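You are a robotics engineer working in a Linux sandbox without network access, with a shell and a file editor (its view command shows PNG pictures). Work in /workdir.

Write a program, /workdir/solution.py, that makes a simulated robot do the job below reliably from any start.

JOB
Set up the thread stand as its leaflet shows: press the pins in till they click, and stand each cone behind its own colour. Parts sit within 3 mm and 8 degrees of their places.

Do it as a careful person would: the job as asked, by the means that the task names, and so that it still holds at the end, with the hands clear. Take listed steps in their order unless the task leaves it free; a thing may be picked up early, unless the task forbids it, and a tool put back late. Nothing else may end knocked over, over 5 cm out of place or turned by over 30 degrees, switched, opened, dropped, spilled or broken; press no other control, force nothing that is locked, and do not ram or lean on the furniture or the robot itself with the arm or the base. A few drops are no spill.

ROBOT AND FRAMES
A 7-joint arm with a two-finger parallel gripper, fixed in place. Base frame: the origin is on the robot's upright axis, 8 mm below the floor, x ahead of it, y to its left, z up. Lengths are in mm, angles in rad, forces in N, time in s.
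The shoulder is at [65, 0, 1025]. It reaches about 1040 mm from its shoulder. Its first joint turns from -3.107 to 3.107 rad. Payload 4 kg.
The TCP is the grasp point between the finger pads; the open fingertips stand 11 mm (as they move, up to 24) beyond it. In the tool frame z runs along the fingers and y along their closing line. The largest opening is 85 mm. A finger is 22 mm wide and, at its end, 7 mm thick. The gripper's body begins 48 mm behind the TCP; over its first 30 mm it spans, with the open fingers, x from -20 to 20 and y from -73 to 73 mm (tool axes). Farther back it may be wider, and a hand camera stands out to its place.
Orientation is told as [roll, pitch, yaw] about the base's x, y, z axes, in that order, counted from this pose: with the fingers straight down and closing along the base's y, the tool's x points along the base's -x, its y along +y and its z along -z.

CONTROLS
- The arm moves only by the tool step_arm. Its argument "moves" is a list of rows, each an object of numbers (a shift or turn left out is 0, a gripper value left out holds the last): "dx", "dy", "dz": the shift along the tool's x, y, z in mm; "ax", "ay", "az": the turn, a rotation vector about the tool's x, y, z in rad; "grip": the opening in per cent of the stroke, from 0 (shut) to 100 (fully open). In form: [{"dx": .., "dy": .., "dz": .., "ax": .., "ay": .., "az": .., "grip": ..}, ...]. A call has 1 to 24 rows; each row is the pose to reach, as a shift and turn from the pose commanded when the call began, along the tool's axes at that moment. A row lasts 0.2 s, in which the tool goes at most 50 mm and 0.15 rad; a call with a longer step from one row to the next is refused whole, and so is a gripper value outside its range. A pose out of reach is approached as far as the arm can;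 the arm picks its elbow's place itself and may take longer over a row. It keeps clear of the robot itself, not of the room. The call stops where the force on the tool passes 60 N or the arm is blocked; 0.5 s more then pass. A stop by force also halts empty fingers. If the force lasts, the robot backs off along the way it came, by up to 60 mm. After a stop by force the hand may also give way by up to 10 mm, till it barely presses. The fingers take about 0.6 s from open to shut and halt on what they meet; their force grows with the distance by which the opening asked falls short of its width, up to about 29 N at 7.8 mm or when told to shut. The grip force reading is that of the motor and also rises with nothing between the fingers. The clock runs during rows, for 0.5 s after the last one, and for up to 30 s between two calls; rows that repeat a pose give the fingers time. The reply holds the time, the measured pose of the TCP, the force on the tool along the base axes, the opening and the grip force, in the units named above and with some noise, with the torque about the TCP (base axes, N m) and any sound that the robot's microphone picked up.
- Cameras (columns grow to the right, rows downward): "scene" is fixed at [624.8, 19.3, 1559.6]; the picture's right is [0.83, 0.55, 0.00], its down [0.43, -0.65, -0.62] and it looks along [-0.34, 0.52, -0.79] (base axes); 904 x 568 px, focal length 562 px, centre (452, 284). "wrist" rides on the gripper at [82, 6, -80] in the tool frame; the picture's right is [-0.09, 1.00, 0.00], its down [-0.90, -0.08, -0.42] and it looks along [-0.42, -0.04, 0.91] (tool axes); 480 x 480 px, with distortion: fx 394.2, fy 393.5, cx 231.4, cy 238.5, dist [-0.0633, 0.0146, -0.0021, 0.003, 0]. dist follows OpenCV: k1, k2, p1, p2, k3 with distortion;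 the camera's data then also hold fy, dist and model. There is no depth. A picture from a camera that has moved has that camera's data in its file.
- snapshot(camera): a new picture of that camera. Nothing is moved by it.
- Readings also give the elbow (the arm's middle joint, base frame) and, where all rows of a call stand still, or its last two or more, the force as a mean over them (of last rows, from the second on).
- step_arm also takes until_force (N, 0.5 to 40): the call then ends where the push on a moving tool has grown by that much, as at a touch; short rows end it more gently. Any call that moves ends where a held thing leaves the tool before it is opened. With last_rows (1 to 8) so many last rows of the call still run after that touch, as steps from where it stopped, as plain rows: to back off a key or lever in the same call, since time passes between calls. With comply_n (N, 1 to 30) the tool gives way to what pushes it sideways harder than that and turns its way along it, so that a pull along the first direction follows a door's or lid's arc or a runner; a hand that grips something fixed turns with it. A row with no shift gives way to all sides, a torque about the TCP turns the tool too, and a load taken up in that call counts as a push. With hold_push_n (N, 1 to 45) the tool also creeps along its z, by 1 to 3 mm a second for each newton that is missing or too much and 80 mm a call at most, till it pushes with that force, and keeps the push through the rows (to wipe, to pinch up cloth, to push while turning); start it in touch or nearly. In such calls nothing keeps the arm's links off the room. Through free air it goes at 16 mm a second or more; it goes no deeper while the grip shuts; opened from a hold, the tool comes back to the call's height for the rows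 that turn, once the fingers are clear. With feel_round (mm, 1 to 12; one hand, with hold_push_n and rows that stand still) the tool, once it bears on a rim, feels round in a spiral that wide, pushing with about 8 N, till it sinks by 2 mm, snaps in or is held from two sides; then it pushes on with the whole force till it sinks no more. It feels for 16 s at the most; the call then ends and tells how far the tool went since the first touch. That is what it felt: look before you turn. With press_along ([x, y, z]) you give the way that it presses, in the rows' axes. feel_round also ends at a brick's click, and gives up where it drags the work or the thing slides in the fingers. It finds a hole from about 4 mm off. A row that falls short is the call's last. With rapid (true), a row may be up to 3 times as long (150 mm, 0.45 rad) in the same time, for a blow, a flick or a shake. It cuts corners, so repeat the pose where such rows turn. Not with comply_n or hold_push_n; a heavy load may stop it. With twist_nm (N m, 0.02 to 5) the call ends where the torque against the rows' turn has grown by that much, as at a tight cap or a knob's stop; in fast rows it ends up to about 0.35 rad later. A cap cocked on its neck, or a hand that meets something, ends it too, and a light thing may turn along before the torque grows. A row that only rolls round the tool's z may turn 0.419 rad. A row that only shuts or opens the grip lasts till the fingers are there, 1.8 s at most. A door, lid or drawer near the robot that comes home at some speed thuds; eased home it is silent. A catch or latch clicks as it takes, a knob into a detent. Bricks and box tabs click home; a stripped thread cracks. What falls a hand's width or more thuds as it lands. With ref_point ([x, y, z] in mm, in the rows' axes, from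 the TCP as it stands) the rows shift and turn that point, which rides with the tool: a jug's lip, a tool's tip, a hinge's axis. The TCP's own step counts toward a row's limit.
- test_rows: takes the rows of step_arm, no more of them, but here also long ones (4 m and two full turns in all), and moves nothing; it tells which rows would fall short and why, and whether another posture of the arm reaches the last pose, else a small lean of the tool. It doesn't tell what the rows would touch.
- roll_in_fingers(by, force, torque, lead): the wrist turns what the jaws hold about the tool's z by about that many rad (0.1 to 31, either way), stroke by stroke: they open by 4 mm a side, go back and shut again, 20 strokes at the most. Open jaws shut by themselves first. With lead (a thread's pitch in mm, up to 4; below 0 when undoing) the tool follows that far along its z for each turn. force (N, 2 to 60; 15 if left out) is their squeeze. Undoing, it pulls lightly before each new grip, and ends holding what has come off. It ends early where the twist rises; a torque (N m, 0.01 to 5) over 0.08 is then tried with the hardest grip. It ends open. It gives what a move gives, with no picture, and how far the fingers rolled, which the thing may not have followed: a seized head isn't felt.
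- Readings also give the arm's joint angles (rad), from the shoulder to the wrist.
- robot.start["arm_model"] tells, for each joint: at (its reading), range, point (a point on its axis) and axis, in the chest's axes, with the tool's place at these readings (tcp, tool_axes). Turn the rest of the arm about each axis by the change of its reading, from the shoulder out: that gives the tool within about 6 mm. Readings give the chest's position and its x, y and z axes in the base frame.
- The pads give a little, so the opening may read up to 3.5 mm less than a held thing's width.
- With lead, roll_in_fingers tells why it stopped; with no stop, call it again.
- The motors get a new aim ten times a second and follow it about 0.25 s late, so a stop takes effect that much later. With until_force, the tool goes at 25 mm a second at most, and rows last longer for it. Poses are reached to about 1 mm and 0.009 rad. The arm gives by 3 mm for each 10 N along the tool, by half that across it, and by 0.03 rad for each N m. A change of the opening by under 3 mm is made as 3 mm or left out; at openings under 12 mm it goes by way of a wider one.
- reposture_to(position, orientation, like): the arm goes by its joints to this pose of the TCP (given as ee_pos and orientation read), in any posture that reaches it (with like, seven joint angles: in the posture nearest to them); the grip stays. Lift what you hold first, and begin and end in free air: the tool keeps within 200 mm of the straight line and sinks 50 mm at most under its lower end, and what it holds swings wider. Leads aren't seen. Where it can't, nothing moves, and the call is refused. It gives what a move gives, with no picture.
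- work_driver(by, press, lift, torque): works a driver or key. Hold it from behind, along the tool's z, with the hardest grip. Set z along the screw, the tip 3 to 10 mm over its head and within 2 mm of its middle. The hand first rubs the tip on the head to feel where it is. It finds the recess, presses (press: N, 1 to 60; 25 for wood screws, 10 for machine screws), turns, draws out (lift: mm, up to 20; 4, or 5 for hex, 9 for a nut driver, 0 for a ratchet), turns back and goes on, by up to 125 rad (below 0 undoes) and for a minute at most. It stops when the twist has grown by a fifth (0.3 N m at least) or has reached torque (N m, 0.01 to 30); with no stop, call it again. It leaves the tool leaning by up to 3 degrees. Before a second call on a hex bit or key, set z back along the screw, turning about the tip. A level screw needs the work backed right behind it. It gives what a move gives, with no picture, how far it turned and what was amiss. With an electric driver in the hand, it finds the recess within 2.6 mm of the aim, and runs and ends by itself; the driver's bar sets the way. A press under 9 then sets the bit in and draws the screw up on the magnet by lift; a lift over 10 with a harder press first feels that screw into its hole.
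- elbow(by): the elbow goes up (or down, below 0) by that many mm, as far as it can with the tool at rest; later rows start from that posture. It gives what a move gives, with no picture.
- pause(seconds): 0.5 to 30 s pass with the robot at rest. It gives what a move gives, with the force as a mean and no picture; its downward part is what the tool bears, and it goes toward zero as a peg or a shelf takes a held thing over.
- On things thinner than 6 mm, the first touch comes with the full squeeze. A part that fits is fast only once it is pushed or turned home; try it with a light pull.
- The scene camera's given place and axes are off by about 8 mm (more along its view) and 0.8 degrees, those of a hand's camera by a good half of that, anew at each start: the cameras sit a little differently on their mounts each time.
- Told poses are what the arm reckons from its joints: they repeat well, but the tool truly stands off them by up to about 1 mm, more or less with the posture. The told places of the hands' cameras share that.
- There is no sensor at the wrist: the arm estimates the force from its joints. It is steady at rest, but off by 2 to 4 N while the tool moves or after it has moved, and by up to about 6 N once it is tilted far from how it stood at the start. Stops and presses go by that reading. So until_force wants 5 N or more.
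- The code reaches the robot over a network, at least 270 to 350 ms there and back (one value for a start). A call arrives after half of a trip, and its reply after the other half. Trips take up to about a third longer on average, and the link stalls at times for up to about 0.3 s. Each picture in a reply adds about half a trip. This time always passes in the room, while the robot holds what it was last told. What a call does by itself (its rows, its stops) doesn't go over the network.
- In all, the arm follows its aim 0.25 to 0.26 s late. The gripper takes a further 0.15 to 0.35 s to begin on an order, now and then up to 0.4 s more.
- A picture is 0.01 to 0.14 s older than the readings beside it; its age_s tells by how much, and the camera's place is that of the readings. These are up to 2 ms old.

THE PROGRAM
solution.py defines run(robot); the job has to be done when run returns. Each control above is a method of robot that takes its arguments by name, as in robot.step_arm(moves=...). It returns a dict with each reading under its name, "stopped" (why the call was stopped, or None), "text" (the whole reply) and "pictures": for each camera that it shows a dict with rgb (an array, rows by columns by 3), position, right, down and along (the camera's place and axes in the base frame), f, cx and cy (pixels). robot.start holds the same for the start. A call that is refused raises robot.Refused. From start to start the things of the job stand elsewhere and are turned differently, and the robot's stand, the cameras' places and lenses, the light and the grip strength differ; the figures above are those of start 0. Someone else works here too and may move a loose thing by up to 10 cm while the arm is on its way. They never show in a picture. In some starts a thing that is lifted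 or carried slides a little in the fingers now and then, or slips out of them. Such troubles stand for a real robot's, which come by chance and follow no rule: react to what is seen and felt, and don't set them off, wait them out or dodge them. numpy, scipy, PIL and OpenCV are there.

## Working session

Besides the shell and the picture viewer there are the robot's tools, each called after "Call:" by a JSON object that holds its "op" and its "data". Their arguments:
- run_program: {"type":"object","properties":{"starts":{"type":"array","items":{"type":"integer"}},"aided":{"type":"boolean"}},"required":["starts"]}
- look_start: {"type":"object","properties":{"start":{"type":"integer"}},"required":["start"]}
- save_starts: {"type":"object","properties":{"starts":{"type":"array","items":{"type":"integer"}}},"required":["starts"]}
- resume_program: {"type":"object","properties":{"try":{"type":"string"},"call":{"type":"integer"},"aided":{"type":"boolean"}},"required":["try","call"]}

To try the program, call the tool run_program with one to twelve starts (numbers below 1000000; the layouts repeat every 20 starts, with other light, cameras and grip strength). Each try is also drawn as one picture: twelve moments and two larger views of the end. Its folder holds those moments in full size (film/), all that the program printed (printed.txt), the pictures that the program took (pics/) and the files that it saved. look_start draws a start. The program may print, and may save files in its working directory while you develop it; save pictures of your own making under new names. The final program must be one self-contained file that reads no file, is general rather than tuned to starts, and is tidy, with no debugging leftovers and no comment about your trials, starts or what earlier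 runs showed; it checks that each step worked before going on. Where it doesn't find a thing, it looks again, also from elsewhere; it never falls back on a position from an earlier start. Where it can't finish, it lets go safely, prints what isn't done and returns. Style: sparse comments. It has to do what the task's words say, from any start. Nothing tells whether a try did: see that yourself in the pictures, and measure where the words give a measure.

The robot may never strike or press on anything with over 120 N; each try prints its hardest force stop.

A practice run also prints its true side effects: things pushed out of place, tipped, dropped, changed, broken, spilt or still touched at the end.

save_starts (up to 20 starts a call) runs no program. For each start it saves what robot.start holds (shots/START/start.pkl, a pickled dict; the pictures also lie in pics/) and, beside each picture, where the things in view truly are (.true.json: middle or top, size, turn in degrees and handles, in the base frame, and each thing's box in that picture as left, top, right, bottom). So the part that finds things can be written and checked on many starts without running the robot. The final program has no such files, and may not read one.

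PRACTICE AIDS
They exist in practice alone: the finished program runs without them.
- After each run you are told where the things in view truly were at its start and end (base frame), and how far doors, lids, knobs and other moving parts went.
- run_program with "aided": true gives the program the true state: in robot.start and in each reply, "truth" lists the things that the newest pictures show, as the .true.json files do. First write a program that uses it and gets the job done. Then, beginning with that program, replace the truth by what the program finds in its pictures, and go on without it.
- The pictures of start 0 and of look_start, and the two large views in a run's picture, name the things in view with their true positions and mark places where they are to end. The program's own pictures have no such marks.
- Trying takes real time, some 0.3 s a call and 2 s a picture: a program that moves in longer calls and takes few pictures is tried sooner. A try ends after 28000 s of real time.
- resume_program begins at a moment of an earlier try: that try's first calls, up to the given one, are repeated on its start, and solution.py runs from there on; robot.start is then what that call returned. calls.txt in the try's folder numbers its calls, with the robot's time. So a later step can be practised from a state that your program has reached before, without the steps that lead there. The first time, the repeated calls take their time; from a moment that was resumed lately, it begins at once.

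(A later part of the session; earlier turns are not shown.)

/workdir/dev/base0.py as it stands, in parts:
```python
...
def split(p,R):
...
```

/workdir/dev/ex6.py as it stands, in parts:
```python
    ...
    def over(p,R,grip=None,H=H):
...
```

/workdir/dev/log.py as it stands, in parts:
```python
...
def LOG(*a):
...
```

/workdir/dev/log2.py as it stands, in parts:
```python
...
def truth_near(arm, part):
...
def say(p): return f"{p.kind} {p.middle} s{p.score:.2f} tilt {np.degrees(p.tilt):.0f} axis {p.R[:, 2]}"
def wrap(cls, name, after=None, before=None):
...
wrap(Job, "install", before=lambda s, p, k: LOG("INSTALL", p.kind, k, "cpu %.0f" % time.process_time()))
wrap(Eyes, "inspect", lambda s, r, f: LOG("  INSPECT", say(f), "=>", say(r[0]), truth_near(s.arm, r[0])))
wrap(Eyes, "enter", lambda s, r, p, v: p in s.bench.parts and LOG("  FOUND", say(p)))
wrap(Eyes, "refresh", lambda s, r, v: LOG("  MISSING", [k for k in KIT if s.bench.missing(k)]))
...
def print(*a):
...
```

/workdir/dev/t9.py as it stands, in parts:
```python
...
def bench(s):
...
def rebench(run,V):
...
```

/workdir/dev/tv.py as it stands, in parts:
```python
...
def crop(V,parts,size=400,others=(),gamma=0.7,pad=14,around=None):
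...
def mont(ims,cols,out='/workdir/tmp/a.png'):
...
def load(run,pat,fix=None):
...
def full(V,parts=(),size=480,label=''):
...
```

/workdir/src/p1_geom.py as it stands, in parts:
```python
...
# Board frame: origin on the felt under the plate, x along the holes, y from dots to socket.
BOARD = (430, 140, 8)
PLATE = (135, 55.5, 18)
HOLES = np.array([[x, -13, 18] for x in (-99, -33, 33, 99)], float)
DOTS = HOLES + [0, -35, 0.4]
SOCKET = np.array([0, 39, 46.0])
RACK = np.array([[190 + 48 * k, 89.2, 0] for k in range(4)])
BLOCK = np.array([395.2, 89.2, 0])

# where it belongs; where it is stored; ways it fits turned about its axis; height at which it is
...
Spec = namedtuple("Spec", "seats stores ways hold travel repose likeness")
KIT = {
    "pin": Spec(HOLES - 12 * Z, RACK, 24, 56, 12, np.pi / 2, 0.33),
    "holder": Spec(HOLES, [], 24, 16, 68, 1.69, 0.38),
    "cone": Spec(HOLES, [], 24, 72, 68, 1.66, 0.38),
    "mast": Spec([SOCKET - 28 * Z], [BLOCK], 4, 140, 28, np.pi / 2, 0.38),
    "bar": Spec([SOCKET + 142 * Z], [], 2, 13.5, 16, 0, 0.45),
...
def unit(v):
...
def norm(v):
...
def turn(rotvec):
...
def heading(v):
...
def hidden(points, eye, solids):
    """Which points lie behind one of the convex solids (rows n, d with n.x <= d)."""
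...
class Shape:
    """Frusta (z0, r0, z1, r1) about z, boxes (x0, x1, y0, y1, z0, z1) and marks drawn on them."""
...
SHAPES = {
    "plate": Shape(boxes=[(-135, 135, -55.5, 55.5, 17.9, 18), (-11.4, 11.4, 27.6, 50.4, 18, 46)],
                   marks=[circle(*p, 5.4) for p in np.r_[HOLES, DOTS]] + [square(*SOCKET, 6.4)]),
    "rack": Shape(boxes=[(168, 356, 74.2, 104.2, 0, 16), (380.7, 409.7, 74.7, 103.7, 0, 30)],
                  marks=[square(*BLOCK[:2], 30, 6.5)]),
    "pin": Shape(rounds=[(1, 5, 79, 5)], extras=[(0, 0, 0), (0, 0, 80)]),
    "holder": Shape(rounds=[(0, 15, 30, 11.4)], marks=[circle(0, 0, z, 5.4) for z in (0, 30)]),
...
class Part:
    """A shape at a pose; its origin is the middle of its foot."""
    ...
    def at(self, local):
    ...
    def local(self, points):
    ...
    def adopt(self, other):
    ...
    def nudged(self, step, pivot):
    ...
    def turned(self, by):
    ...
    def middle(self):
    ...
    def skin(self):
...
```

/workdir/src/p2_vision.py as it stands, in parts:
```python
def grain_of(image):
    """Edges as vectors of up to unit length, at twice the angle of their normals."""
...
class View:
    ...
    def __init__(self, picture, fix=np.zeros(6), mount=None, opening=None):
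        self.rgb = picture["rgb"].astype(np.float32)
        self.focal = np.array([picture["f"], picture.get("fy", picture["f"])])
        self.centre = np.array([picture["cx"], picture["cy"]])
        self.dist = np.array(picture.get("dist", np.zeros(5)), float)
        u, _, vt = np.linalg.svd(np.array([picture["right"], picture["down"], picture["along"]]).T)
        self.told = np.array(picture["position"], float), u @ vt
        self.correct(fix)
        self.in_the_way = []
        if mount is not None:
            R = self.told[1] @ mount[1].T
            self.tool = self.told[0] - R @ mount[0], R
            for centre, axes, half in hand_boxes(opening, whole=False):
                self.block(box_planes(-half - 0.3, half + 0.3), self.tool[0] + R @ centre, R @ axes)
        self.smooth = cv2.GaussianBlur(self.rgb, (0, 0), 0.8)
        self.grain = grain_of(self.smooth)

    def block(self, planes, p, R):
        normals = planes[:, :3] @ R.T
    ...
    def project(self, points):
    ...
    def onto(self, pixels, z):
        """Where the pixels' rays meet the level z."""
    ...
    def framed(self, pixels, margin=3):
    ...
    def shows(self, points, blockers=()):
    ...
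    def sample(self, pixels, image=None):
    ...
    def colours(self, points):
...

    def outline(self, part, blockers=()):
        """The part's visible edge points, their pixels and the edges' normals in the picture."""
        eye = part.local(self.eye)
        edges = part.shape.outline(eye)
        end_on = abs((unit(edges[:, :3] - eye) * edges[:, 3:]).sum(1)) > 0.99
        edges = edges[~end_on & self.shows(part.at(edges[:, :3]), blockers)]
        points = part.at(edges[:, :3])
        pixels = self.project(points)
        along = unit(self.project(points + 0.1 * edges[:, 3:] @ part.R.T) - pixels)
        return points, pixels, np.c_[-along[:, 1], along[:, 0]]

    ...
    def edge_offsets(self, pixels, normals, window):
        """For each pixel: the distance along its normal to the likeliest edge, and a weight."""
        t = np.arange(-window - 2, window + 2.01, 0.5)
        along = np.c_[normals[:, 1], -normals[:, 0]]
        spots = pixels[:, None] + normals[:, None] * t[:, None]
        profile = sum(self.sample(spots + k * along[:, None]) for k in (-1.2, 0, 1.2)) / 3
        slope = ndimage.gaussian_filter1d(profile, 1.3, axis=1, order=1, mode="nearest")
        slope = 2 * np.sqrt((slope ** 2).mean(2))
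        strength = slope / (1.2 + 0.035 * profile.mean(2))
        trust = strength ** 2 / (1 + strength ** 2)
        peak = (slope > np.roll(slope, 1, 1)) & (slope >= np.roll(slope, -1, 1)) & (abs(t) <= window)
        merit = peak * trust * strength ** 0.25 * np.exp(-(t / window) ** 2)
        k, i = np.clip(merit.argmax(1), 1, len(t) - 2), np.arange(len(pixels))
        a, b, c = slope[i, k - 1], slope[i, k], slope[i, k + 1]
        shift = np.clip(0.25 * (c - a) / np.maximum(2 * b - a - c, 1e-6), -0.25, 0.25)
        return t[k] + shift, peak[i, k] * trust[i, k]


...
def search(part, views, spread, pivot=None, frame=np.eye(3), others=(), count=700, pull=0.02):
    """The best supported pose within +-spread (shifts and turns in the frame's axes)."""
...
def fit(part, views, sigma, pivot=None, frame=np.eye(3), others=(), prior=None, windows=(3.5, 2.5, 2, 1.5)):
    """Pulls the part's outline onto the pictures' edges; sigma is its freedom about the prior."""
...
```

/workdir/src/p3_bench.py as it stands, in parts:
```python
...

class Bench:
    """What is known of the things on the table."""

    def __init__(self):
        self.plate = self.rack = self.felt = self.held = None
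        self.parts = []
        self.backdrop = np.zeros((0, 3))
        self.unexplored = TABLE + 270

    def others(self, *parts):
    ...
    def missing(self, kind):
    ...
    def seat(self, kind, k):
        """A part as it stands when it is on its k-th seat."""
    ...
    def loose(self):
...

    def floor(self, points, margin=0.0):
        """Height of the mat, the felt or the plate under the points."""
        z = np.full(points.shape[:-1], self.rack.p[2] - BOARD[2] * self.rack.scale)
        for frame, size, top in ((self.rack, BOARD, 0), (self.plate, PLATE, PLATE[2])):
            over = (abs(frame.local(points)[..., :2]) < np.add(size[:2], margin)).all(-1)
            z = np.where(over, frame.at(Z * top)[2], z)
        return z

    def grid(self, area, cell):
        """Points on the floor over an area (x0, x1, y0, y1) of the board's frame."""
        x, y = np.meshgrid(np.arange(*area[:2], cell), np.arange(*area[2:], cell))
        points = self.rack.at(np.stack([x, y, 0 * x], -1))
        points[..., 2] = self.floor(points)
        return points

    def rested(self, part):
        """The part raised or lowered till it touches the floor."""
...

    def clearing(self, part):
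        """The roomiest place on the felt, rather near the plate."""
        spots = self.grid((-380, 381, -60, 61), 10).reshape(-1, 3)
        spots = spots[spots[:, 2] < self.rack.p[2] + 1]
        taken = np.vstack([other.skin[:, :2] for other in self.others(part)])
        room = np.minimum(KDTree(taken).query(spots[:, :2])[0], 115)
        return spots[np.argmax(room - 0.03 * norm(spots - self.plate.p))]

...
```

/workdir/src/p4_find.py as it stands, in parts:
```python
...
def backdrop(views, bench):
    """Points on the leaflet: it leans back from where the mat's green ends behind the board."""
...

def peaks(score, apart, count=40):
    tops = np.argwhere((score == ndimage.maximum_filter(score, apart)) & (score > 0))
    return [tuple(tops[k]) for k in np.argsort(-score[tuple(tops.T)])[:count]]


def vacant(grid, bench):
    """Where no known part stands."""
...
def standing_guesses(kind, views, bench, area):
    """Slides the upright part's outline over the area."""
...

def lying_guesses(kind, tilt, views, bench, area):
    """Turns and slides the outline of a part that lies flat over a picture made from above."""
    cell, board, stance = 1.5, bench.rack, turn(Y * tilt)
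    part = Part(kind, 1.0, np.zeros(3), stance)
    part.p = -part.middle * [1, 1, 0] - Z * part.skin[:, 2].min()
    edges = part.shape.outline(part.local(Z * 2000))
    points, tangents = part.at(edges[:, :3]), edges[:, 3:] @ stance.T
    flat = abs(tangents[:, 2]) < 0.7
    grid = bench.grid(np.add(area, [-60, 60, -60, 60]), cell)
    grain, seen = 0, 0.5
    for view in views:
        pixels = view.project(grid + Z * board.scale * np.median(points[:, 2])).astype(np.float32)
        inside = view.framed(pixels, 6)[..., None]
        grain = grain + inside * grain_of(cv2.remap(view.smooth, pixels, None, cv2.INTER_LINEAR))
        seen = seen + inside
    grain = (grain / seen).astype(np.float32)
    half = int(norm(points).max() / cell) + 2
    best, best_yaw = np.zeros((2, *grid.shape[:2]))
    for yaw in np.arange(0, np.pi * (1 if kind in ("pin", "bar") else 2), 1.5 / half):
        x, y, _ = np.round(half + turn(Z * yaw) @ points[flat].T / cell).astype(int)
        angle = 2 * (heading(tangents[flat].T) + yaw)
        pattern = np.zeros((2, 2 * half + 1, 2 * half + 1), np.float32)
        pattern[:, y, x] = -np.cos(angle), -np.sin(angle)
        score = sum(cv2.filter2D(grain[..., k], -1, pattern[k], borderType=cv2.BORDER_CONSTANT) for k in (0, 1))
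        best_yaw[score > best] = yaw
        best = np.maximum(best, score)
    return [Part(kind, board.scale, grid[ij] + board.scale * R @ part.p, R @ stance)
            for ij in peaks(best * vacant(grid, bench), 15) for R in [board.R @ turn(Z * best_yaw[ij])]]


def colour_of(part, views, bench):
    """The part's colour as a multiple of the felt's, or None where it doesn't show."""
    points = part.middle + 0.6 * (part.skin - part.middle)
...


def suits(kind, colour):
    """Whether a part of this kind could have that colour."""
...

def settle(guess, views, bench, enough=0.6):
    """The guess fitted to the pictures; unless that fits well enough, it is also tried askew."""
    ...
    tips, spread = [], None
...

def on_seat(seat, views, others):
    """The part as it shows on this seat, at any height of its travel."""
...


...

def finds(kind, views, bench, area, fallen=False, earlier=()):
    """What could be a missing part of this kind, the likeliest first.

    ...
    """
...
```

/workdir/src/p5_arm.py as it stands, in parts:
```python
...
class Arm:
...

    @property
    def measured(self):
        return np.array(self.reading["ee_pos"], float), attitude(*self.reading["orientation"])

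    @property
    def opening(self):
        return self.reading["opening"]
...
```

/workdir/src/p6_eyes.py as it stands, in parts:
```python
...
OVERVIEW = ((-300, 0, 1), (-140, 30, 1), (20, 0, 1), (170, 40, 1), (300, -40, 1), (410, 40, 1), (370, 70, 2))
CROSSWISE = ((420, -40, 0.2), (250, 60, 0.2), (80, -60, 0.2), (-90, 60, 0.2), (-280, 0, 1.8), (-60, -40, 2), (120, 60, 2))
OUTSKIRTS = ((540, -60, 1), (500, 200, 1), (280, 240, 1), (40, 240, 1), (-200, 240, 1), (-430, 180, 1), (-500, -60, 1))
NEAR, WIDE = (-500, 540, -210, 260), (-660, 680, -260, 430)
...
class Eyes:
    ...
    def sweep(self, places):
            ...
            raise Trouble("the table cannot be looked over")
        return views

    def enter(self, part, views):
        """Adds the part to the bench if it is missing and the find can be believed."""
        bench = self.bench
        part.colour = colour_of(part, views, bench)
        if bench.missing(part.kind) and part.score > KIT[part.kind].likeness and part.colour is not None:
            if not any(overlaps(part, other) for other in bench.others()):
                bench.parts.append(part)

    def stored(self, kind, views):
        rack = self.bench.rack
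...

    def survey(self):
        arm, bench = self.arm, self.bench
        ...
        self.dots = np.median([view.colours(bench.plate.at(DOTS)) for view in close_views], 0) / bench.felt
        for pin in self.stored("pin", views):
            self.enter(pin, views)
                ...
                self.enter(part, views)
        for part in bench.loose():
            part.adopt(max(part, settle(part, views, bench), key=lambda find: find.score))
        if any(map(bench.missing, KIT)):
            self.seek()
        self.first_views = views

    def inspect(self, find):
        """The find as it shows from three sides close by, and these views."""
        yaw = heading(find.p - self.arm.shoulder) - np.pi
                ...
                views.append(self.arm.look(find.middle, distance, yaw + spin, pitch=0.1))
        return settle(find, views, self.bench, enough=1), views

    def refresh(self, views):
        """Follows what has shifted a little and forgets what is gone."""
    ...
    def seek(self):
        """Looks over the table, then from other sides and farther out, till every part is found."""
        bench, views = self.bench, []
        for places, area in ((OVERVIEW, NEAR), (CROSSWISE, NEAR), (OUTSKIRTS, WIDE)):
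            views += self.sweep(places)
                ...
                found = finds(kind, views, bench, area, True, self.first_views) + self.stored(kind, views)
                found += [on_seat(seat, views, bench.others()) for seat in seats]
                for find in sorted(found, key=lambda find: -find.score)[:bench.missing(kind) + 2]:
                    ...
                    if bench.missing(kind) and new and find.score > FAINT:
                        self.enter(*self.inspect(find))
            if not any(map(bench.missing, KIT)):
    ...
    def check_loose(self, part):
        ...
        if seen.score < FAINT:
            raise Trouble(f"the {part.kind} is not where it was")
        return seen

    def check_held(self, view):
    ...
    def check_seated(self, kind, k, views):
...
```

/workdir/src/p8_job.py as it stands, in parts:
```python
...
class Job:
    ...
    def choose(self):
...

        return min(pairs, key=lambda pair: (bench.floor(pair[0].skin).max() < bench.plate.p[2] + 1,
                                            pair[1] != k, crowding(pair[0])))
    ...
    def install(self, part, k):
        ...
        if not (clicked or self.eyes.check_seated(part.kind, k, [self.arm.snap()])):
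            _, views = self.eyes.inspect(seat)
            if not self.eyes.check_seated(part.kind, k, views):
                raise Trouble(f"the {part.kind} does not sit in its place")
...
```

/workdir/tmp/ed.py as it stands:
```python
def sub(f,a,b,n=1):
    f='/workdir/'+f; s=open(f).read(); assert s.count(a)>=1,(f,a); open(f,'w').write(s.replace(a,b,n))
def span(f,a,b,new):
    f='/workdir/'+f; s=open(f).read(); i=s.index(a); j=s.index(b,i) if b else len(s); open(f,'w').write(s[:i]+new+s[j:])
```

View /workdir/tmp/a.png

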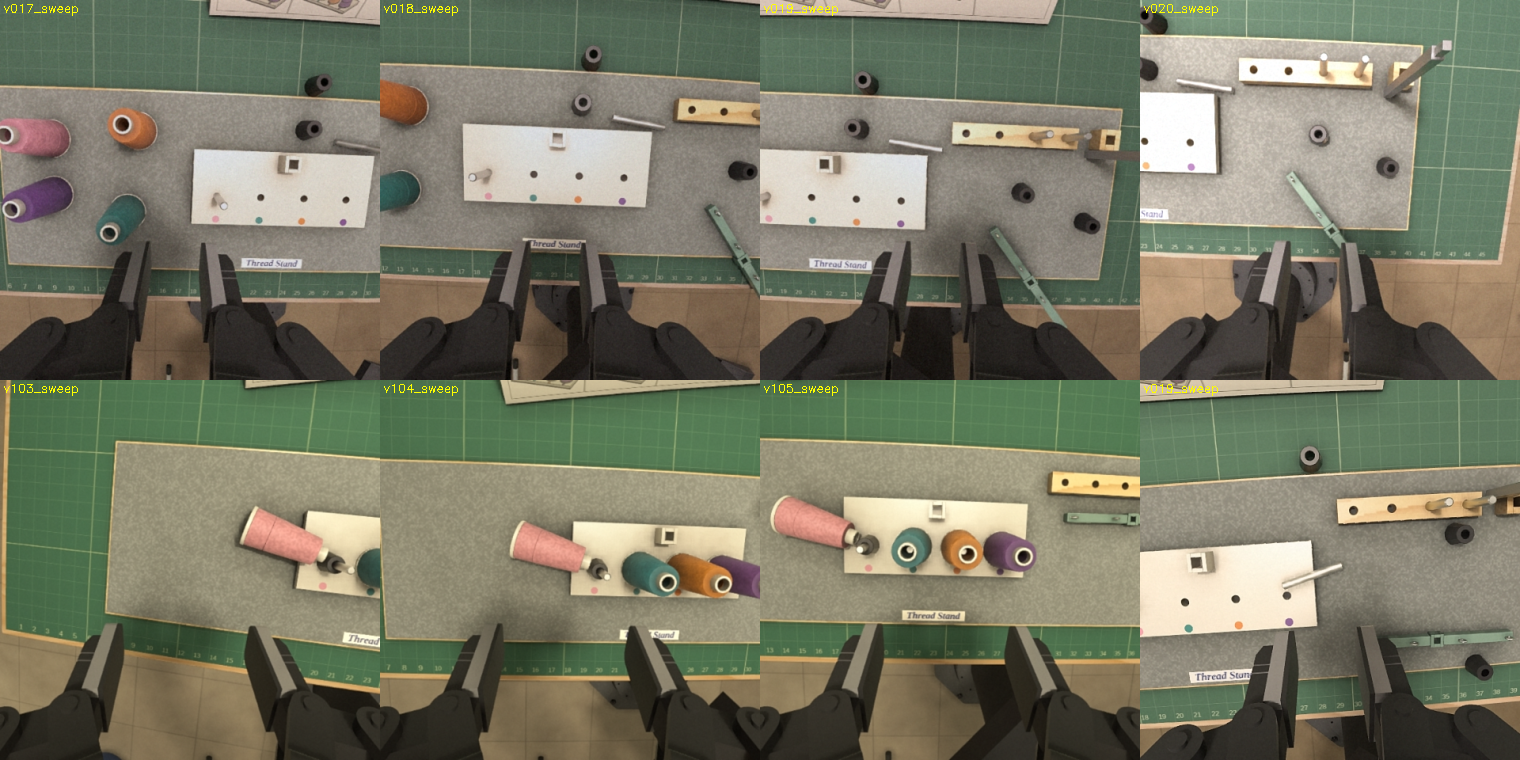

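```bash
cd /workdir && python - <<'E'
import sys; sys.path.insert(0,'/workdir/tmp')
from ed import *
sub('src/p2_vision.py','''        self.grain = grain_of(self.smooth)
''','''        self.grain = grain_of(self.smooth)
        self.heed = np.ones_like(self.rgb[..., :1])
''')
sub('src/p2_vision.py',"        trust = strength ** 2 / (1 + strength ** 2)\n","        trust = strength ** 2 / (1 + strength ** 2) * self.sample(spots, self.heed)[..., 0]\n")
sub('src/p2_vision.py',"    def outline(self, part, blockers=()):",'''    def grain_at(self, grid):
        """The edges of the picture as it looks when laid over a grid of points, and where it has any."""
        pixels = self.project(grid).astype(np.float32)
        inside = self.framed(pixels, 6)[..., None]
        return inside * grain_of(cv2.remap(self.smooth, pixels, None, cv2.INTER_LINEAR)), inside

    def outline(self, part, blockers=()):''')
sub('src/p4_find.py',"def peaks(score",'''def news(view, earlier, bench):
    """The view, blind to the edges that the earlier views show at the same places of the table."""
    h, w = view.rgb.shape[:2]
    rays = view.onto(np.indices((w, h)).T, view.eye[2] - 1).reshape(h, w, 3) - view.eye
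    ground = view.eye + rays * (view.eye[2] - bench.levels[0])
    for z in bench.levels[1:]:
        higher = view.eye + rays * (view.eye[2] - z)
        ground = np.where((bench.floor(higher) > z - 1)[..., None], higher, ground)
    way = unit(cv2.GaussianBlur(view.grain, (0, 0), 1.5))
    known = np.max([(cv2.GaussianBlur(old.grain_at(ground)[0], (0, 0), 1.5) * way).sum(2) for old in earlier], 0)
    view = copy.copy(view)
    view.heed = np.clip((0.35 - known[..., None]) / 0.2, 0, 1)
    view.grain = view.grain * view.heed
    return view


def peaks(score''')
sub('src/p3_bench.py',"    def floor(self, points, margin=0.0):",'''    @property
    def levels(self):
        """The heights of the mat, the felt and the plate."""
        return self.rack.p[2] + self.rack.scale * np.array([-BOARD[2], 0, PLATE[2]])

    def floor(self, points, margin=0.0):''')
span('src/p3_bench.py','        """Height of the mat, the felt or the plate under the points."""',"    def grid(",'''        z = np.full(points.shape[:-1], self.levels[0])
        for frame, size, top in zip((self.rack, self.plate), (BOARD, PLATE), self.levels[1:]):
            z = np.where((abs(frame.local(points)[..., :2]) < np.add(size[:2], margin)).all(-1), top, z)
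        return z

''')
E
cd dev; cat > t12.py <<'E'
from t9 import *
ims=[]
for run,pat in (('017_start8','v018*'),('017_start6','v104*'),('017_start2','v051*'),('017_start5','v032*')):
    V=load(run,pat)[0]; b,O=rebench(run,V); O=O+load(run,'v00*plate',V.st['fix']); t=time.time(); N=news(V,O,b); print(len(O),time.time()-t)
    ims+=[cv2.resize((norm(g)*255).astype('u1'),(380,380),interpolation=cv2.INTER_AREA) for g in (V.grain,N.grain)]
mont(ims[::2]+ims[1::2],4)
E
OMP_NUM_THREADS=1 python t12.py
```

```text
13 0.5517864227294922
13 0.44604992866516113
13 0.444751501083374
14 0.4754316806793213
```

View /workdir/tmp/a.png

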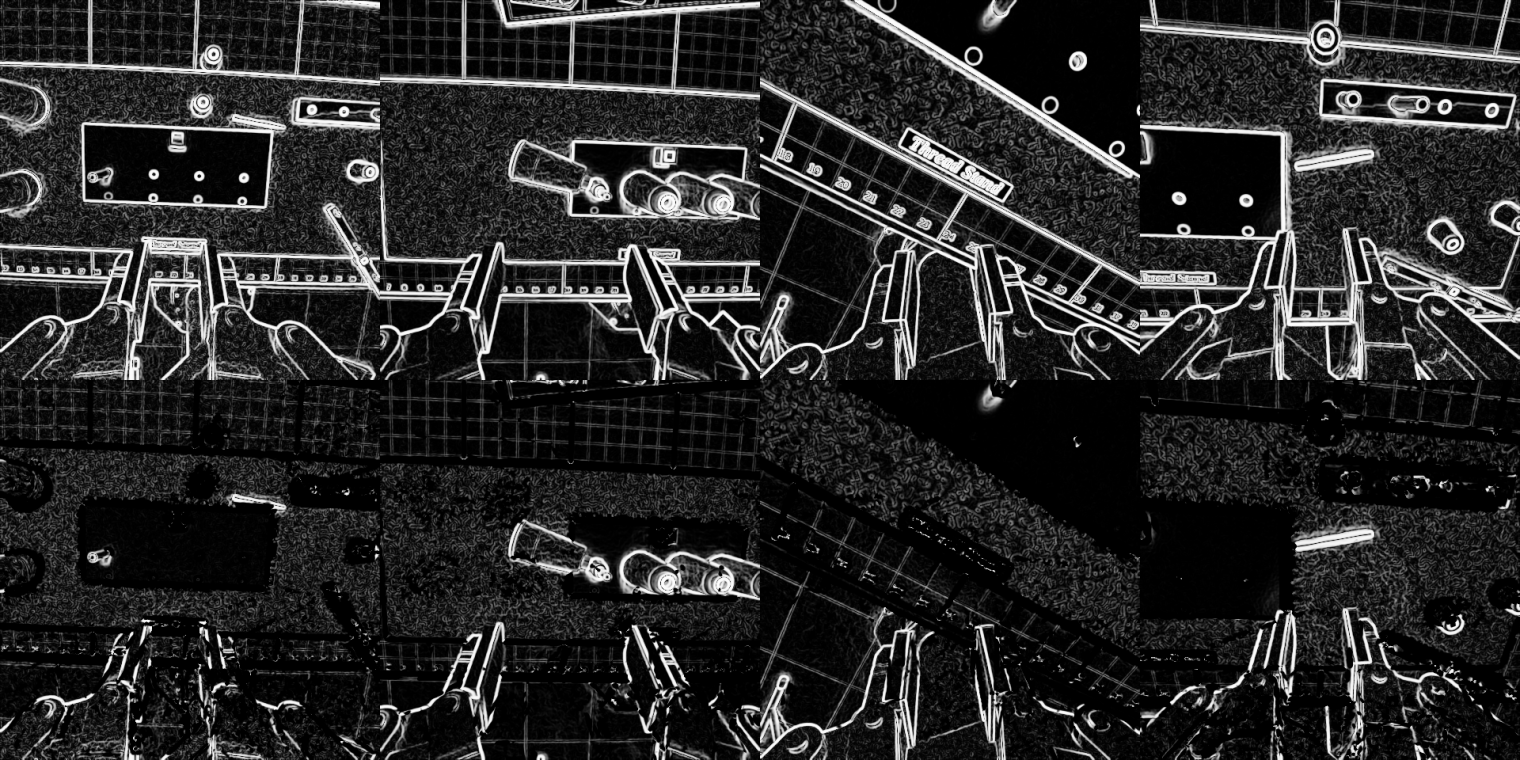

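```bash
cd /workdir && python - <<'E'
import sys; sys.path.insert(0,'/workdir/tmp')
from ed import *
sub('src/p1_geom.py','''BOARD = (430, 140, 8)
PLATE = (135, 55.5, 18)
''','''BOARD = (-430, 430, -140, 140, -8, 0)
PLATE = (-135, 135, -55.5, 55.5, 17.9, 18)
RACK = (168, 356, 74.2, 104.2, 0, 16)
BLOCK = (380.7, 409.7, 74.7, 103.7, 0, 30)
''')
sub('src/p1_geom.py','''RACK = np.array([[190 + 48 * k, 89.2, 0] for k in range(4)])
BLOCK = np.array([395.2, 89.2, 0])
''','')
sub('src/p1_geom.py',"Spec(HOLES - 12 * Z, RACK, 24","Spec(HOLES - 12 * Z, [(190 + 48 * k, 89.2, 0) for k in range(4)], 24")
sub('src/p1_geom.py',"[BLOCK], 4","[(395.2, 89.2, 0)], 4")
sub('src/p1_geom.py',"boxes=[(-135, 135, -55.5, 55.5, 17.9, 18),","boxes=[PLATE,")
span('src/p1_geom.py','    "rack": Shape(','    "pin": Shape(','    "rack": Shape(boxes=[RACK, BLOCK]),\n')
span('src/p3_bench.py',"    @property\n    def levels","    def grid(",'''    def level(self, height):
        return self.rack.at(Z * height)[2]

    def floor(self, points, margin=0.0):
        """Height of the mat, or of what covers it, under the points."""
        z = np.full(points.shape[:-1], self.level(BOARD[4]))
        for frame, box in ((self.rack, BOARD), (self.rack, RACK), (self.rack, BLOCK), (self.plate, PLATE)):
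            z = np.where(over(box, frame.local(points), margin), self.level(box[5]), z)
        return z

''')
sub('src/p3_bench.py',"class Bench:",'''def over(box, points, margin=0.0):
    x, y = points[..., 0], points[..., 1]
    return (x > box[0] - margin) & (x < box[1] + margin) & (y > box[2] - margin) & (y < box[3] + margin)


class Bench:''')
span('src/p4_find.py',"    ground = view.eye + rays","        higher = view.eye",'''    ground = view.eye + rays * (view.eye[2] - bench.level(BOARD[4]))
    for z in map(bench.level, (BOARD[5], RACK[5], PLATE[5])):
''')
span('src/p4_find.py',"def lying_guesses(","def colour_of(",'''def lying_guesses(kind, views, bench, area, heights=(-8, 0, 8, 17)):
    """Turns and slides the outline of a part that lies flat over pictures made from above."""
    cell, board, stance = 1.5, bench.rack, turn(Y * KIT[kind].repose)
    part = Part(kind, 1.0, np.zeros(3), stance)
    part.p = -part.middle * [1, 1, 0] - Z * part.skin[:, 2].min()
    edges = part.shape.outline(part.local(Z * 2000))
    points, tangents = part.at(edges[:, :3]), edges[:, 3:] @ stance.T
    flat, half = abs(tangents[:, 2]) < 0.7, int(norm(points).max() / cell) + 2
    yaws = np.arange(0, np.pi * (2 if kind in ("holder", "cone") else 1), 1.5 / half)
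    patterns = np.zeros((len(yaws), 2, 2 * half + 1, 2 * half + 1), np.float32)
    for yaw, pattern in zip(yaws, patterns):
        x, y, _ = np.round(half + turn(Z * yaw) @ points[flat].T / cell).astype(int)
        angle = 2 * (heading(tangents[flat].T) + yaw)
        pattern[:, y, x] = -np.cos(angle), -np.sin(angle)
    grid = bench.grid(np.add(area, [-60, 60, -60, 60]), cell)
    floor, highest = grid[..., 2].copy(), ndimage.maximum_filter(grid[..., 2], 2 * half)
    best = np.zeros(grid.shape)
    for z in map(bench.level, heights):
        grid[..., 2] = z + board.scale * np.median(points[:, 2])
        grain, seen = map(sum, zip(*(view.grain_at(grid) for view in views)))
        grain, possible = (grain / (seen + 0.5)).astype(np.float32), (floor < z + 2) & (highest > z - 2)
        for yaw, pattern in zip(yaws, patterns):
            score = sum(cv2.filter2D(grain[..., k], -1, pattern[k], borderType=cv2.BORDER_CONSTANT) for k in (0, 1))
            better = possible & (score > best[..., 0])
            best[better, 0], best[better, 1:] = score[better], (yaw, z)
    return [Part(kind, board.scale, np.r_[grid[ij][:2], best[ij][2]] + board.scale * R @ part.p, R @ stance)
            for ij in peaks(best[..., 0] * vacant(grid, bench), 15) for R in [board.R @ turn(Z * best[ij][1])]]


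''')
span('src/p4_find.py',"def finds(",None,'''def finds(guesses, views, bench):
    """What could be a missing part among the guesses, the likeliest first."""
    guesses = [guess for guess in guesses if suits(guess.kind, colour_of(guess, views, bench))]
    found = [settle(guess, views, bench) for k, guess in enumerate(guesses) if k < bench.missing(guess.kind) + 6]
    return sorted((part for part in found if bench.rested(part).p[2] < part.p[2] + 5), key=lambda part: -part.score)


def usual_finds(kind, views, bench, area):
    """What could be a part of this kind that is in its store, or stands as it is laid out."""
    stored = [Part(kind, bench.rack.scale, bench.rack.at(spot), bench.rack.R) for spot in KIT[kind].stores]
    if kind == "bar":
        guesses = lying_guesses(kind, views, bench, area)
    else:
        guesses = standing_guesses(kind, views, bench, area)
    return [settle(part, views, bench) for part in stored] + finds(guesses, views, bench)
''')
span('src/p6_eyes.py',"    def stored(self","    def survey(","")
span('src/p6_eyes.py','        for pin in self.stored("pin"',"        for part in bench.loose():\n            part.adopt(max",'''        for kind in ("pin", "mast", "cone", "holder", "bar"):
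            for part in usual_finds(kind, views, bench, NEAR):
                self.enter(part, views)
''')
sub('src/p6_eyes.py',"        self.first_views = views\n","        self.first_views = close_views + views\n")
sub('src/p6_eyes.py',"        return settle(find, views, self.bench, enough=1), views\n",'''        return views

    def confirm(self, find):
        """Enters the find if it stands a close look; what lies flat has to be new in its place, too."""
        views = self.inspect(find)
        if find.lying:
            views = [news(view, self.first_views, self.bench) for view in views]
        self.enter(settle(find, views, self.bench, enough=1), views)
''')
sub('src/p6_eyes.py','"""The find as it shows from three sides close by, and these views."""','"""Views of the find from three sides close by."""')
span('src/p6_eyes.py',"        bench, views = self.bench, []\n        for places, area","                found += [on_seat",'''        bench, views, changes = self.bench, [], []
        for places, area in ((OVERVIEW, NEAR), (CROSSWISE, NEAR), (OUTSKIRTS, WIDE)):
            views += self.sweep(places)
            self.refresh(views)
            bench.backdrop = backdrop([*self.first_views, *views], bench)
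            for kind in filter(bench.missing, KIT):
                found = usual_finds(kind, views, bench, area)
                if self.first_views and kind != "bar":
                    changes += [news(view, self.first_views, bench) for view in views[len(changes):]]
                    found += finds(lying_guesses(kind, changes, bench, area), changes, bench)
                seats = [bench.seat(kind, k) for k in range(len(KIT[kind].seats))]
''')
sub('src/p6_eyes.py',"self.enter(*self.inspect(find))","self.confirm(find)")
sub('src/p8_job.py','''            _, views = self.eyes.inspect(seat)
            if not self.eyes.check_seated(part.kind, k, views):''','''            if not self.eyes.check_seated(part.kind, k, self.eyes.inspect(seat)):''')
sub('src/p8_job.py',"(bench.floor(pair[0].skin).max() < bench.plate.p[2] + 1,","(not over(PLATE, bench.plate.local(pair[0].skin)).any(),")
sub('dev/log2.py','''wrap(Eyes, "inspect", lambda s, r, f: LOG("  INSPECT", say(f), "=>", say(r[0]), truth_near(s.arm, r[0])))
wrap(Eyes, "enter", lambda s, r, p, v: p in s.bench.parts and LOG("  FOUND", say(p)))''','''def _entered(s, r, p, v):
    f = sys._getframe(2)
    if f.f_code.co_name == "confirm": LOG("  INSPECT", say(f.f_locals["find"]), "=>", say(p), "IN" * (p in s.bench.parts), truth_near(s.arm, p))
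    elif p in s.bench.parts: LOG("  FOUND", say(p))
wrap(Eyes, "enter", _entered)''')
E
cd dev; cat > t12.py <<'E'
from t9 import *
CASES=[('015_start4',15,'pin'),('015_start7',22,'pin'),('017_start8',16,'pin'),('017_start6',103,'cone'),('017_start6',89,'cone'),('017_start6',16,'pin'),('017_start2',16,'pin'),('017_start2',40,'pin'),('017_start5',17,'pin'),('017_start5',44,'pin')]
def views(run,a,n): return [V for k in range(a,a+n) for V in load(run,'v%03d_s*'%k)]
def err(f,Vs):
    T=[t for V in Vs for t in V.truth if f.kind in t['name'].split()[-1]]; t=min(T,key=lambda t:norm(f.middle-t['centre'])); return t['centre']-f.middle
if __name__=='__main__':
  for run,a,kind in CASES[int(sys.argv[1])::2]:
    Vs=views(run,a,7); b,O=rebench(run,Vs[0]); O=O+load(run,'v00*plate',Vs[0].st['fix']); t=time.time(); N=[news(V,O,b) for V in Vs]
    F=finds(lying_guesses(kind,N,b,NEAR),N,b)
    print(run,a,len(Vs),' | '.join('%.2f t%.0f %s'%(f.score,np.degrees(f.tilt),err(f,Vs).round(1)) for f in F[:3]),'%.0fs'%(time.time()-t))
E
export OMP_NUM_THREADS=1; python t12.py 0 > /tmp/a & python t12.py 1; wait; cat /tmp/a
```

```text
015_start7 22 5 0.55 t89 [ 0.4  2.5 -3.1] | 0.05 t102 [-114.2  -65.2  -21.8] | 0.05 t78 [98.  56.1 37. ] 13s
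017_start6 103 7 0.46 t84 [ 0.2 -0.4 -1.2] | 0.09 t107 [ -58.3 -182.6   12. ] | 0.09 t107 [ -27.9 -217.6    9.8] 27s
017_start6 16 7 0.33 t83 [ 0.2  3.  -3.4] | 0.07 t89 [247.1 -18.2  48.9] | 0.05 t101 [156.3 242.1  33.2] 14s
017_start2 40 7 0.09 t99 [69.8 87.9 29.2] | 0.08 t99 [184.2 181.4  -1. ] | 0.07 t80 [160.9 125.5  18.3] 15s
017_start5 44 7 0.45 t90 [2.5 3.2 0.7] | 0.11 t100 [295.7  -9.1  39.2] | 0.06 t97 [  3.4 290.6  -9. ] 15s
015_start4 15 3 0.48 t87 [-1.   2.5  0.5] | 0.12 t74 [337.2  56.6  22.2] | 0.08 t79 [292.  106.3  29.2] 11s
017_start8 16 7 0.32 t90 [3.2 3.3 3.6] | 0.10 t90 [273.9 -53.8  48.8] | 0.08 t99 [183.3  64.   38.2] 14s
017_start6 89 7 0.48 t96 [ 0.9 -0.3  0.1] | 0.10 t107 [ -83.  -186.9   42.4] | 0.10 t74 [-115.3  -29.8   19.7] 27s
017_start2 16 7 0.14 t98 [ 31.8 139.4  33.5] | 0.10 t100 [ 82.7 351.   29.2] | 0.08 t82 [184.2  51.6  39.3] 14s
017_start5 17 7 0.06 t83 [  5.1 291.3  -4.9] | 0.04 t100 [180.7  88.7  34.4] | 0.04 t82 [-3.7 17.8 13.6] 15s
```

```bash
cd /workdir/dev; cat > t13.py <<'E'
from t12 import *
ims=[]
for run,a,kind in [CASES[k] for k in (6,7,8,2)]:
    Vs=views(run,a,7); b,O=rebench(run,Vs[0]); O=O+load(run,'v00*plate',Vs[0].st['fix']); N=[news(V,O,b) for V in Vs]
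    G=lying_guesses(kind,N,b,NEAR); k=int(np.argmin([norm(err(g,Vs)) for g in G])); g=G[k]; c=colour_of(g,N,b); f=settle(g,N,b)
    print(run,a,'rank',k,err(g,Vs),c,suits(kind,c),'%.2f'%f.score,err(f,Vs),np.degrees(f.tilt).round(),b.rested(f).p[2]-f.p[2])
    S=sorted(Vs,key=lambda V:-len(V.outline(f,b.others())[0])+0.01*norm(V.project(f.middle)-240))[:3]
    ims+=[crop(V,[f],250) for V in S]
mont(ims,6)
E
OMP_NUM_THREADS=1 python t13.py
```

```text
017_start2 16 rank 38 [-0.36 -1.26  0.96] [1.46 1.46 1.5 ] True 0.58 [-0.57 -0.7   0.11] 90.0 0.3180264180505219
017_start2 40 rank 0 [0.5  1.29 0.37] [1.31 1.29 1.3 ] True 0.45 [ 1.64 -1.3   0.69] 85.0 10.489382778015738
017_start5 17 rank 15 [ 1.6   0.32 -1.29] [1.25 1.28 1.33] True 0.44 [ 2.24  2.89 -1.3 ] 90.0 -0.0010223772635526984
017_start8 16 rank 0 [ 3.45  8.14 -7.76] [0.66 0.65 0.64] True 0.32 [3.16 3.35 3.63] 90.0 3.5830228535576225
```

View /workdir/tmp/a.png

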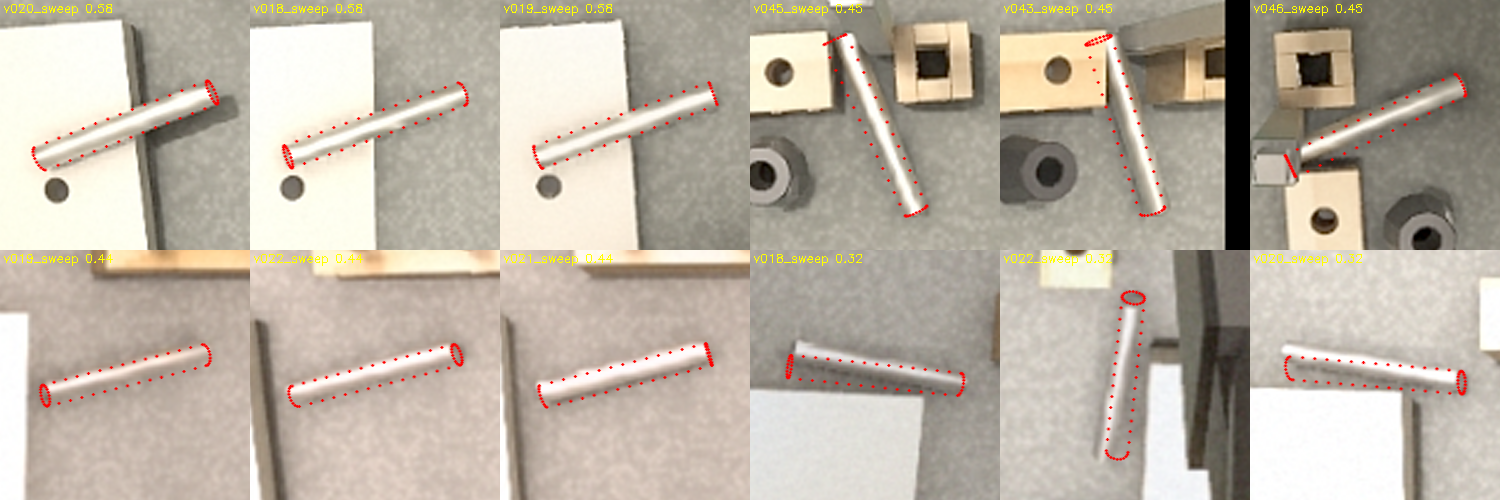

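```bash
cd /workdir && python - <<'E'
import sys; sys.path.insert(0,'/workdir/tmp')
from ed import *
sub('src/p4_find.py','''    view = copy.copy(view)
    view.heed = np.clip((0.35 - known[..., None]) / 0.2, 0, 1)
''','''    hand = hidden(ground[::4, ::4].reshape(-1, 3), view.eye, view.in_the_way).reshape(known[::4, ::4].shape)
    known += cv2.resize(ndimage.maximum_filter(hand, 5).astype(np.uint8), (w, h))
    view = copy.copy(view)
    view.heed = np.clip((0.35 - known[..., None]) / 0.2, 0, 1)
''')
sub('src/p4_find.py','"""The view, blind to the edges that the earlier views show at the same places of the table."""','"""The view, blind to the hand and to the edges that the earlier views show in the same places."""')
span('src/p4_find.py',"def settle(","def on_seat(",'''def along_gleam(part, views):
    """A lying pin has faint edges, so it is centred on the bright streak along its back."""
    if part.kind != "pin" or not part.lying or not views:
        return part
    side, t = unit(np.cross(Z, part.R[:, 2])), np.linspace(0.1, 0.9, 15)
    back = part.p + np.outer(t, part.top - part.p) + 3 * Z
    ends = np.array(list(itertools.product(np.arange(-6, 6.1, 0.5), repeat=2)))
    lines = back + (ends @ [1 - t, t])[..., None] * side
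    gleam = sum(weight * view.colours(lines + d * side).sum(2) @ view.shows(back)
                for view in views for d, weight in ((0, 2), (4, -1), (-4, -1)))
    a, b = ends[gleam.argmax()]
    return part.nudged(np.r_[side * (a + b) / 2, Z * (b - a) / norm(part.top - part.p)], part.middle)


def askew(guess, bench):
    """Other ways that the part could rest there, and how far to search round each."""
    if guess.kind == "bar":
        return [guess.turned(guess.R[:, 0] * a) for a in (-0.5, -0.25, 0, 0.25, 0.5)], [5, 5, 6, 0.12, 0.06, 0.03]
    if guess.lying:
        side, slope = unit(np.cross(Z, guess.R[:, 2])), KIT[guess.kind].repose - guess.tilt
        ways = [guess.turned(side * (slope + a)).turned(Z * yaw) for yaw in (0, np.pi) for a in (-0.2, 0, 0.2)]
        return [bench.rested(way) for way in ways], [8, 5, 8, 0.05, 0.12, 0]
    if guess.kind == "holder":
        tips = [guess.R @ turn(Z * k * np.pi / 4) @ X * 0.35 for k in range(8)] + [guess.R[:, 0] * np.pi]
        return [guess.turned(tip) for tip in tips], [6, 6, 7, 0.12, 0.12, 0]
    return [guess.turned(Z * a) for a in (-0.52, 0, 0.52) if guess.kind == "mast"], [3, 3, 0, 0.02, 0.02, 0.26]


def settle(guess, views, bench, enough=0.6):
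    """The guess fitted to the pictures; unless that fits well enough, it is also tried askew."""
    others = bench.others(guess)
    if guess.kind == "bar" or guess.tilt > 0.1:
        best = search(guess, views, [4, 4, 3, 0, 0, 0.03], others=others)
        best = fit(best, views, [4, 4, 2, 0.02, 0.02, 0.2], others=others)
    else:
        best = search(guess, views, [3, 3, 0, 0, 0, 0], others=others)
        best = fit(best, views, [3, 3, 0.5, 0.006, 0.006, 0.2], others=others)
    least = best.score + (0 if guess.tilt > 0.1 else 0.04)
    ways, spread = askew(guess, bench)
    for way in ways if best.score < enough else ():
        way = search(way, views, spread, frame=guess.R, others=others)
        way = fit(way, views, [4, 4, 4, 0.1, 0.1, 0.1], others=others)
        if way.score > least:
            best, least = way, way.score
    return bench.laid(along_gleam(best, views)) if best.lying else best


''')
sub('src/p3_bench.py',"    def clearing(self",'''    def laid(self, part):
        """The lying part at the slope, near its own, that lets it sink lowest."""
        side = unit(np.cross(Z, part.R[:, 2]))
        ways = [self.rested(part.turned(side * a)) for a in np.arange(-0.15, 0.151, 0.01)]
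        way = min(ways, key=lambda way: way.middle[2])
        return way if abs(way.middle[2] - part.middle[2]) < 7 else part

    def clearing(self''')
sub('src/p4_find.py',"bench.rested(part).p[2] < part.p[2] + 5","part.middle[2] > bench.floor(part.middle, -2)")
sub('src/p6_eyes.py','''is not where it was")
        return seen
''','''is not where it was")
        return along_gleam(seen, [view])
''')
E
cd dev; export OMP_NUM_THREADS=1; python t12.py 0 > /tmp/a & python t12.py 1; wait; cat /tmp/a
cat > t13.py <<'E'
from t12 import *
for run,a,kind in (('017_start2',47,'pin'),('017_start5',31,'pin'),('017_start5',51,'pin'),('017_start6',50,'pin')):
    Vs=[V for k in range(a,a+3) for V in load(run,'v%03d_*'%k)]; b,O=rebench(run,Vs[0]); O=O+load(run,'v00*plate',Vs[0].st['fix']); N=[news(V,O,b) for V in Vs]
    c=b.rack.local(Vs[0].onto(Vs[0].centre,b.rack.p[2])[0]); F=finds(lying_guesses(kind,N,b,(c[0]-40,c[0]+40,c[1]-40,c[1]+40)),N,b)
    print(run,a,' | '.join('%.2f t%.0f %s'%(f.score,np.degrees(f.tilt),err(f,Vs).round(1)) for f in F[:3]))
E
python t13.py
```

```text
015_start7 22 5 0.53 t90 [ 0.3 -1.2 -0.1] | 0.05 t93 [93.9 52.7 39. ] | 0.05 t94 [-114.5  -65.6  -16.6] 13s
017_start6 103 7 0.46 t84 [ 0.2 -0.4  1. ] | 0.09 t99 [ -58.3 -182.6   15.3] | 0.09 t98 [ -27.9 -217.6   15.8] 29s
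017_start6 16 7 0.33 t89 [ 0.4  1.3 -0.5] | 0.09 t81 [254.3 -19.7  33.9] | 0.07 t97 [-64.8  -2.9 -19.6] 15s
017_start2 40 7 0.45 t90 [ 0.1 -0.4  0.3] | 0.08 t99 [179.3 177.5  -2. ] | 0.07 t90 [140.8 151.4  25. ] 15s
017_start5 44 7 0.45 t90 [ 1.   1.4 -0.8] | 0.19 t80 [296.4  -9.8  28.4] | 0.03 t90 [172.2  88.6  45.2] 15s
015_start4 15 3 0.48 t90 [-1.3  1.3  0.4] | 0.10 t103 [335.6  54.4  23.2] | 0.07 t79 [290.  104.5  29.1] 10s
017_start8 16 7 0.32 t90 [0.2 1.1 0.1] | 0.09 t81 [179.1  60.4  38.9] | 0.05 t99 [283.9 -43.9  39.6] 15s
017_start6 89 7 0.45 t96 [ 1.  -0.2  0.4] | 0.10 t107 [ -83.  -186.9   42.4] | 0.10 t74 [-115.3  -29.8   19.7] 29s
017_start2 16 7 0.10 t100 [ 81.7 350.2  29.2] | 0.07 t90 [ 25.  148.   40.3] | 0.07 t90 [ 57.8 -55.9  18.9] 14s
017_start5 17 7 0.13 t78 [298.2  -8.6  31.5] | 0.04 t90 [-2.  20.  18.4] | 0.03 t101 [177.7  80.9  35.8] 14s
017_start2 47 0.39 t90 [ 0.5 -0.3  0.3] | 0.13 t83 [-17.  -24.7 -14. ] | 0.10 t101 [-62.1 -24.2 -11.3]
017_start5 31 0.26 t90 [ 1.1  0.2 -1.3] | 0.04 t88 [-15.1   1.2  16.6] | 0.04 t102 [-37.8  24.1   5.8]
017_start5 51 0.35 t90 [ 1.5  1.  -0.8] | 0.14 t104 [ 26.8 -36.  -17.3] | 0.07 t90 [-60.3 -39.3 -14.7]
017_start6 50 0.32 t90 [ 0.4 -0.1 -0.2] | 0.04 t77 [ 48.9   4.7 -27. ] | 0.03 t91 [-80.6 -12.  -15.8]
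```

```bash
cd /workdir/dev; cat > t13.py <<'E'
from t12 import *
import tv
ims=[]; _p=tv.peaks
def pk(s,a,count=40):
    r=_p(s,a,count); ims.append(cv2.resize((s/s.max()*255).astype('u1')[::-1],None,fx=.8,fy=.8)); print(np.array([s[k] for k in r[:20]])); return r
tv.peaks=pk
for run,a,kind in [CASES[k] for k in (6,8)]:
    Vs=views(run,a,7); b,O=rebench(run,Vs[0]); print([V.name for V in O]); O=O+load(run,'v00*plate',Vs[0].st['fix']); N=[news(V,O,b) for V in Vs]
    G=lying_guesses(kind,N,b,NEAR); k=int(np.argmin([norm(err(g,Vs)) for g in G])); print(k)
mont(ims,2)
E
OMP_NUM_THREADS=1 python t13.py
```

```text
['v006_sweep', 'v007_sweep', 'v008_sweep', 'v009_sweep', 'v010_sweep', 'v011_sweep', 'v012_sweep']
[19.7  19.06 18.76 18.18 16.96 16.47 16.36 16.35 16.16 15.86 15.78 15.69 15.52 15.47 15.32 15.31 15.18 15.15 15.09 15.06]
38
['v007_sweep', 'v008_sweep', 'v009_sweep', 'v010_sweep', 'v011_sweep', 'v012_sweep', 'v013_sweep']
[19.38 18.45 18.25 17.94 17.57 17.47 17.13 16.97 16.61 16.27 16.21 15.57 15.47 15.19 14.8  14.75 14.45 14.34 14.11 14.07]
15
```

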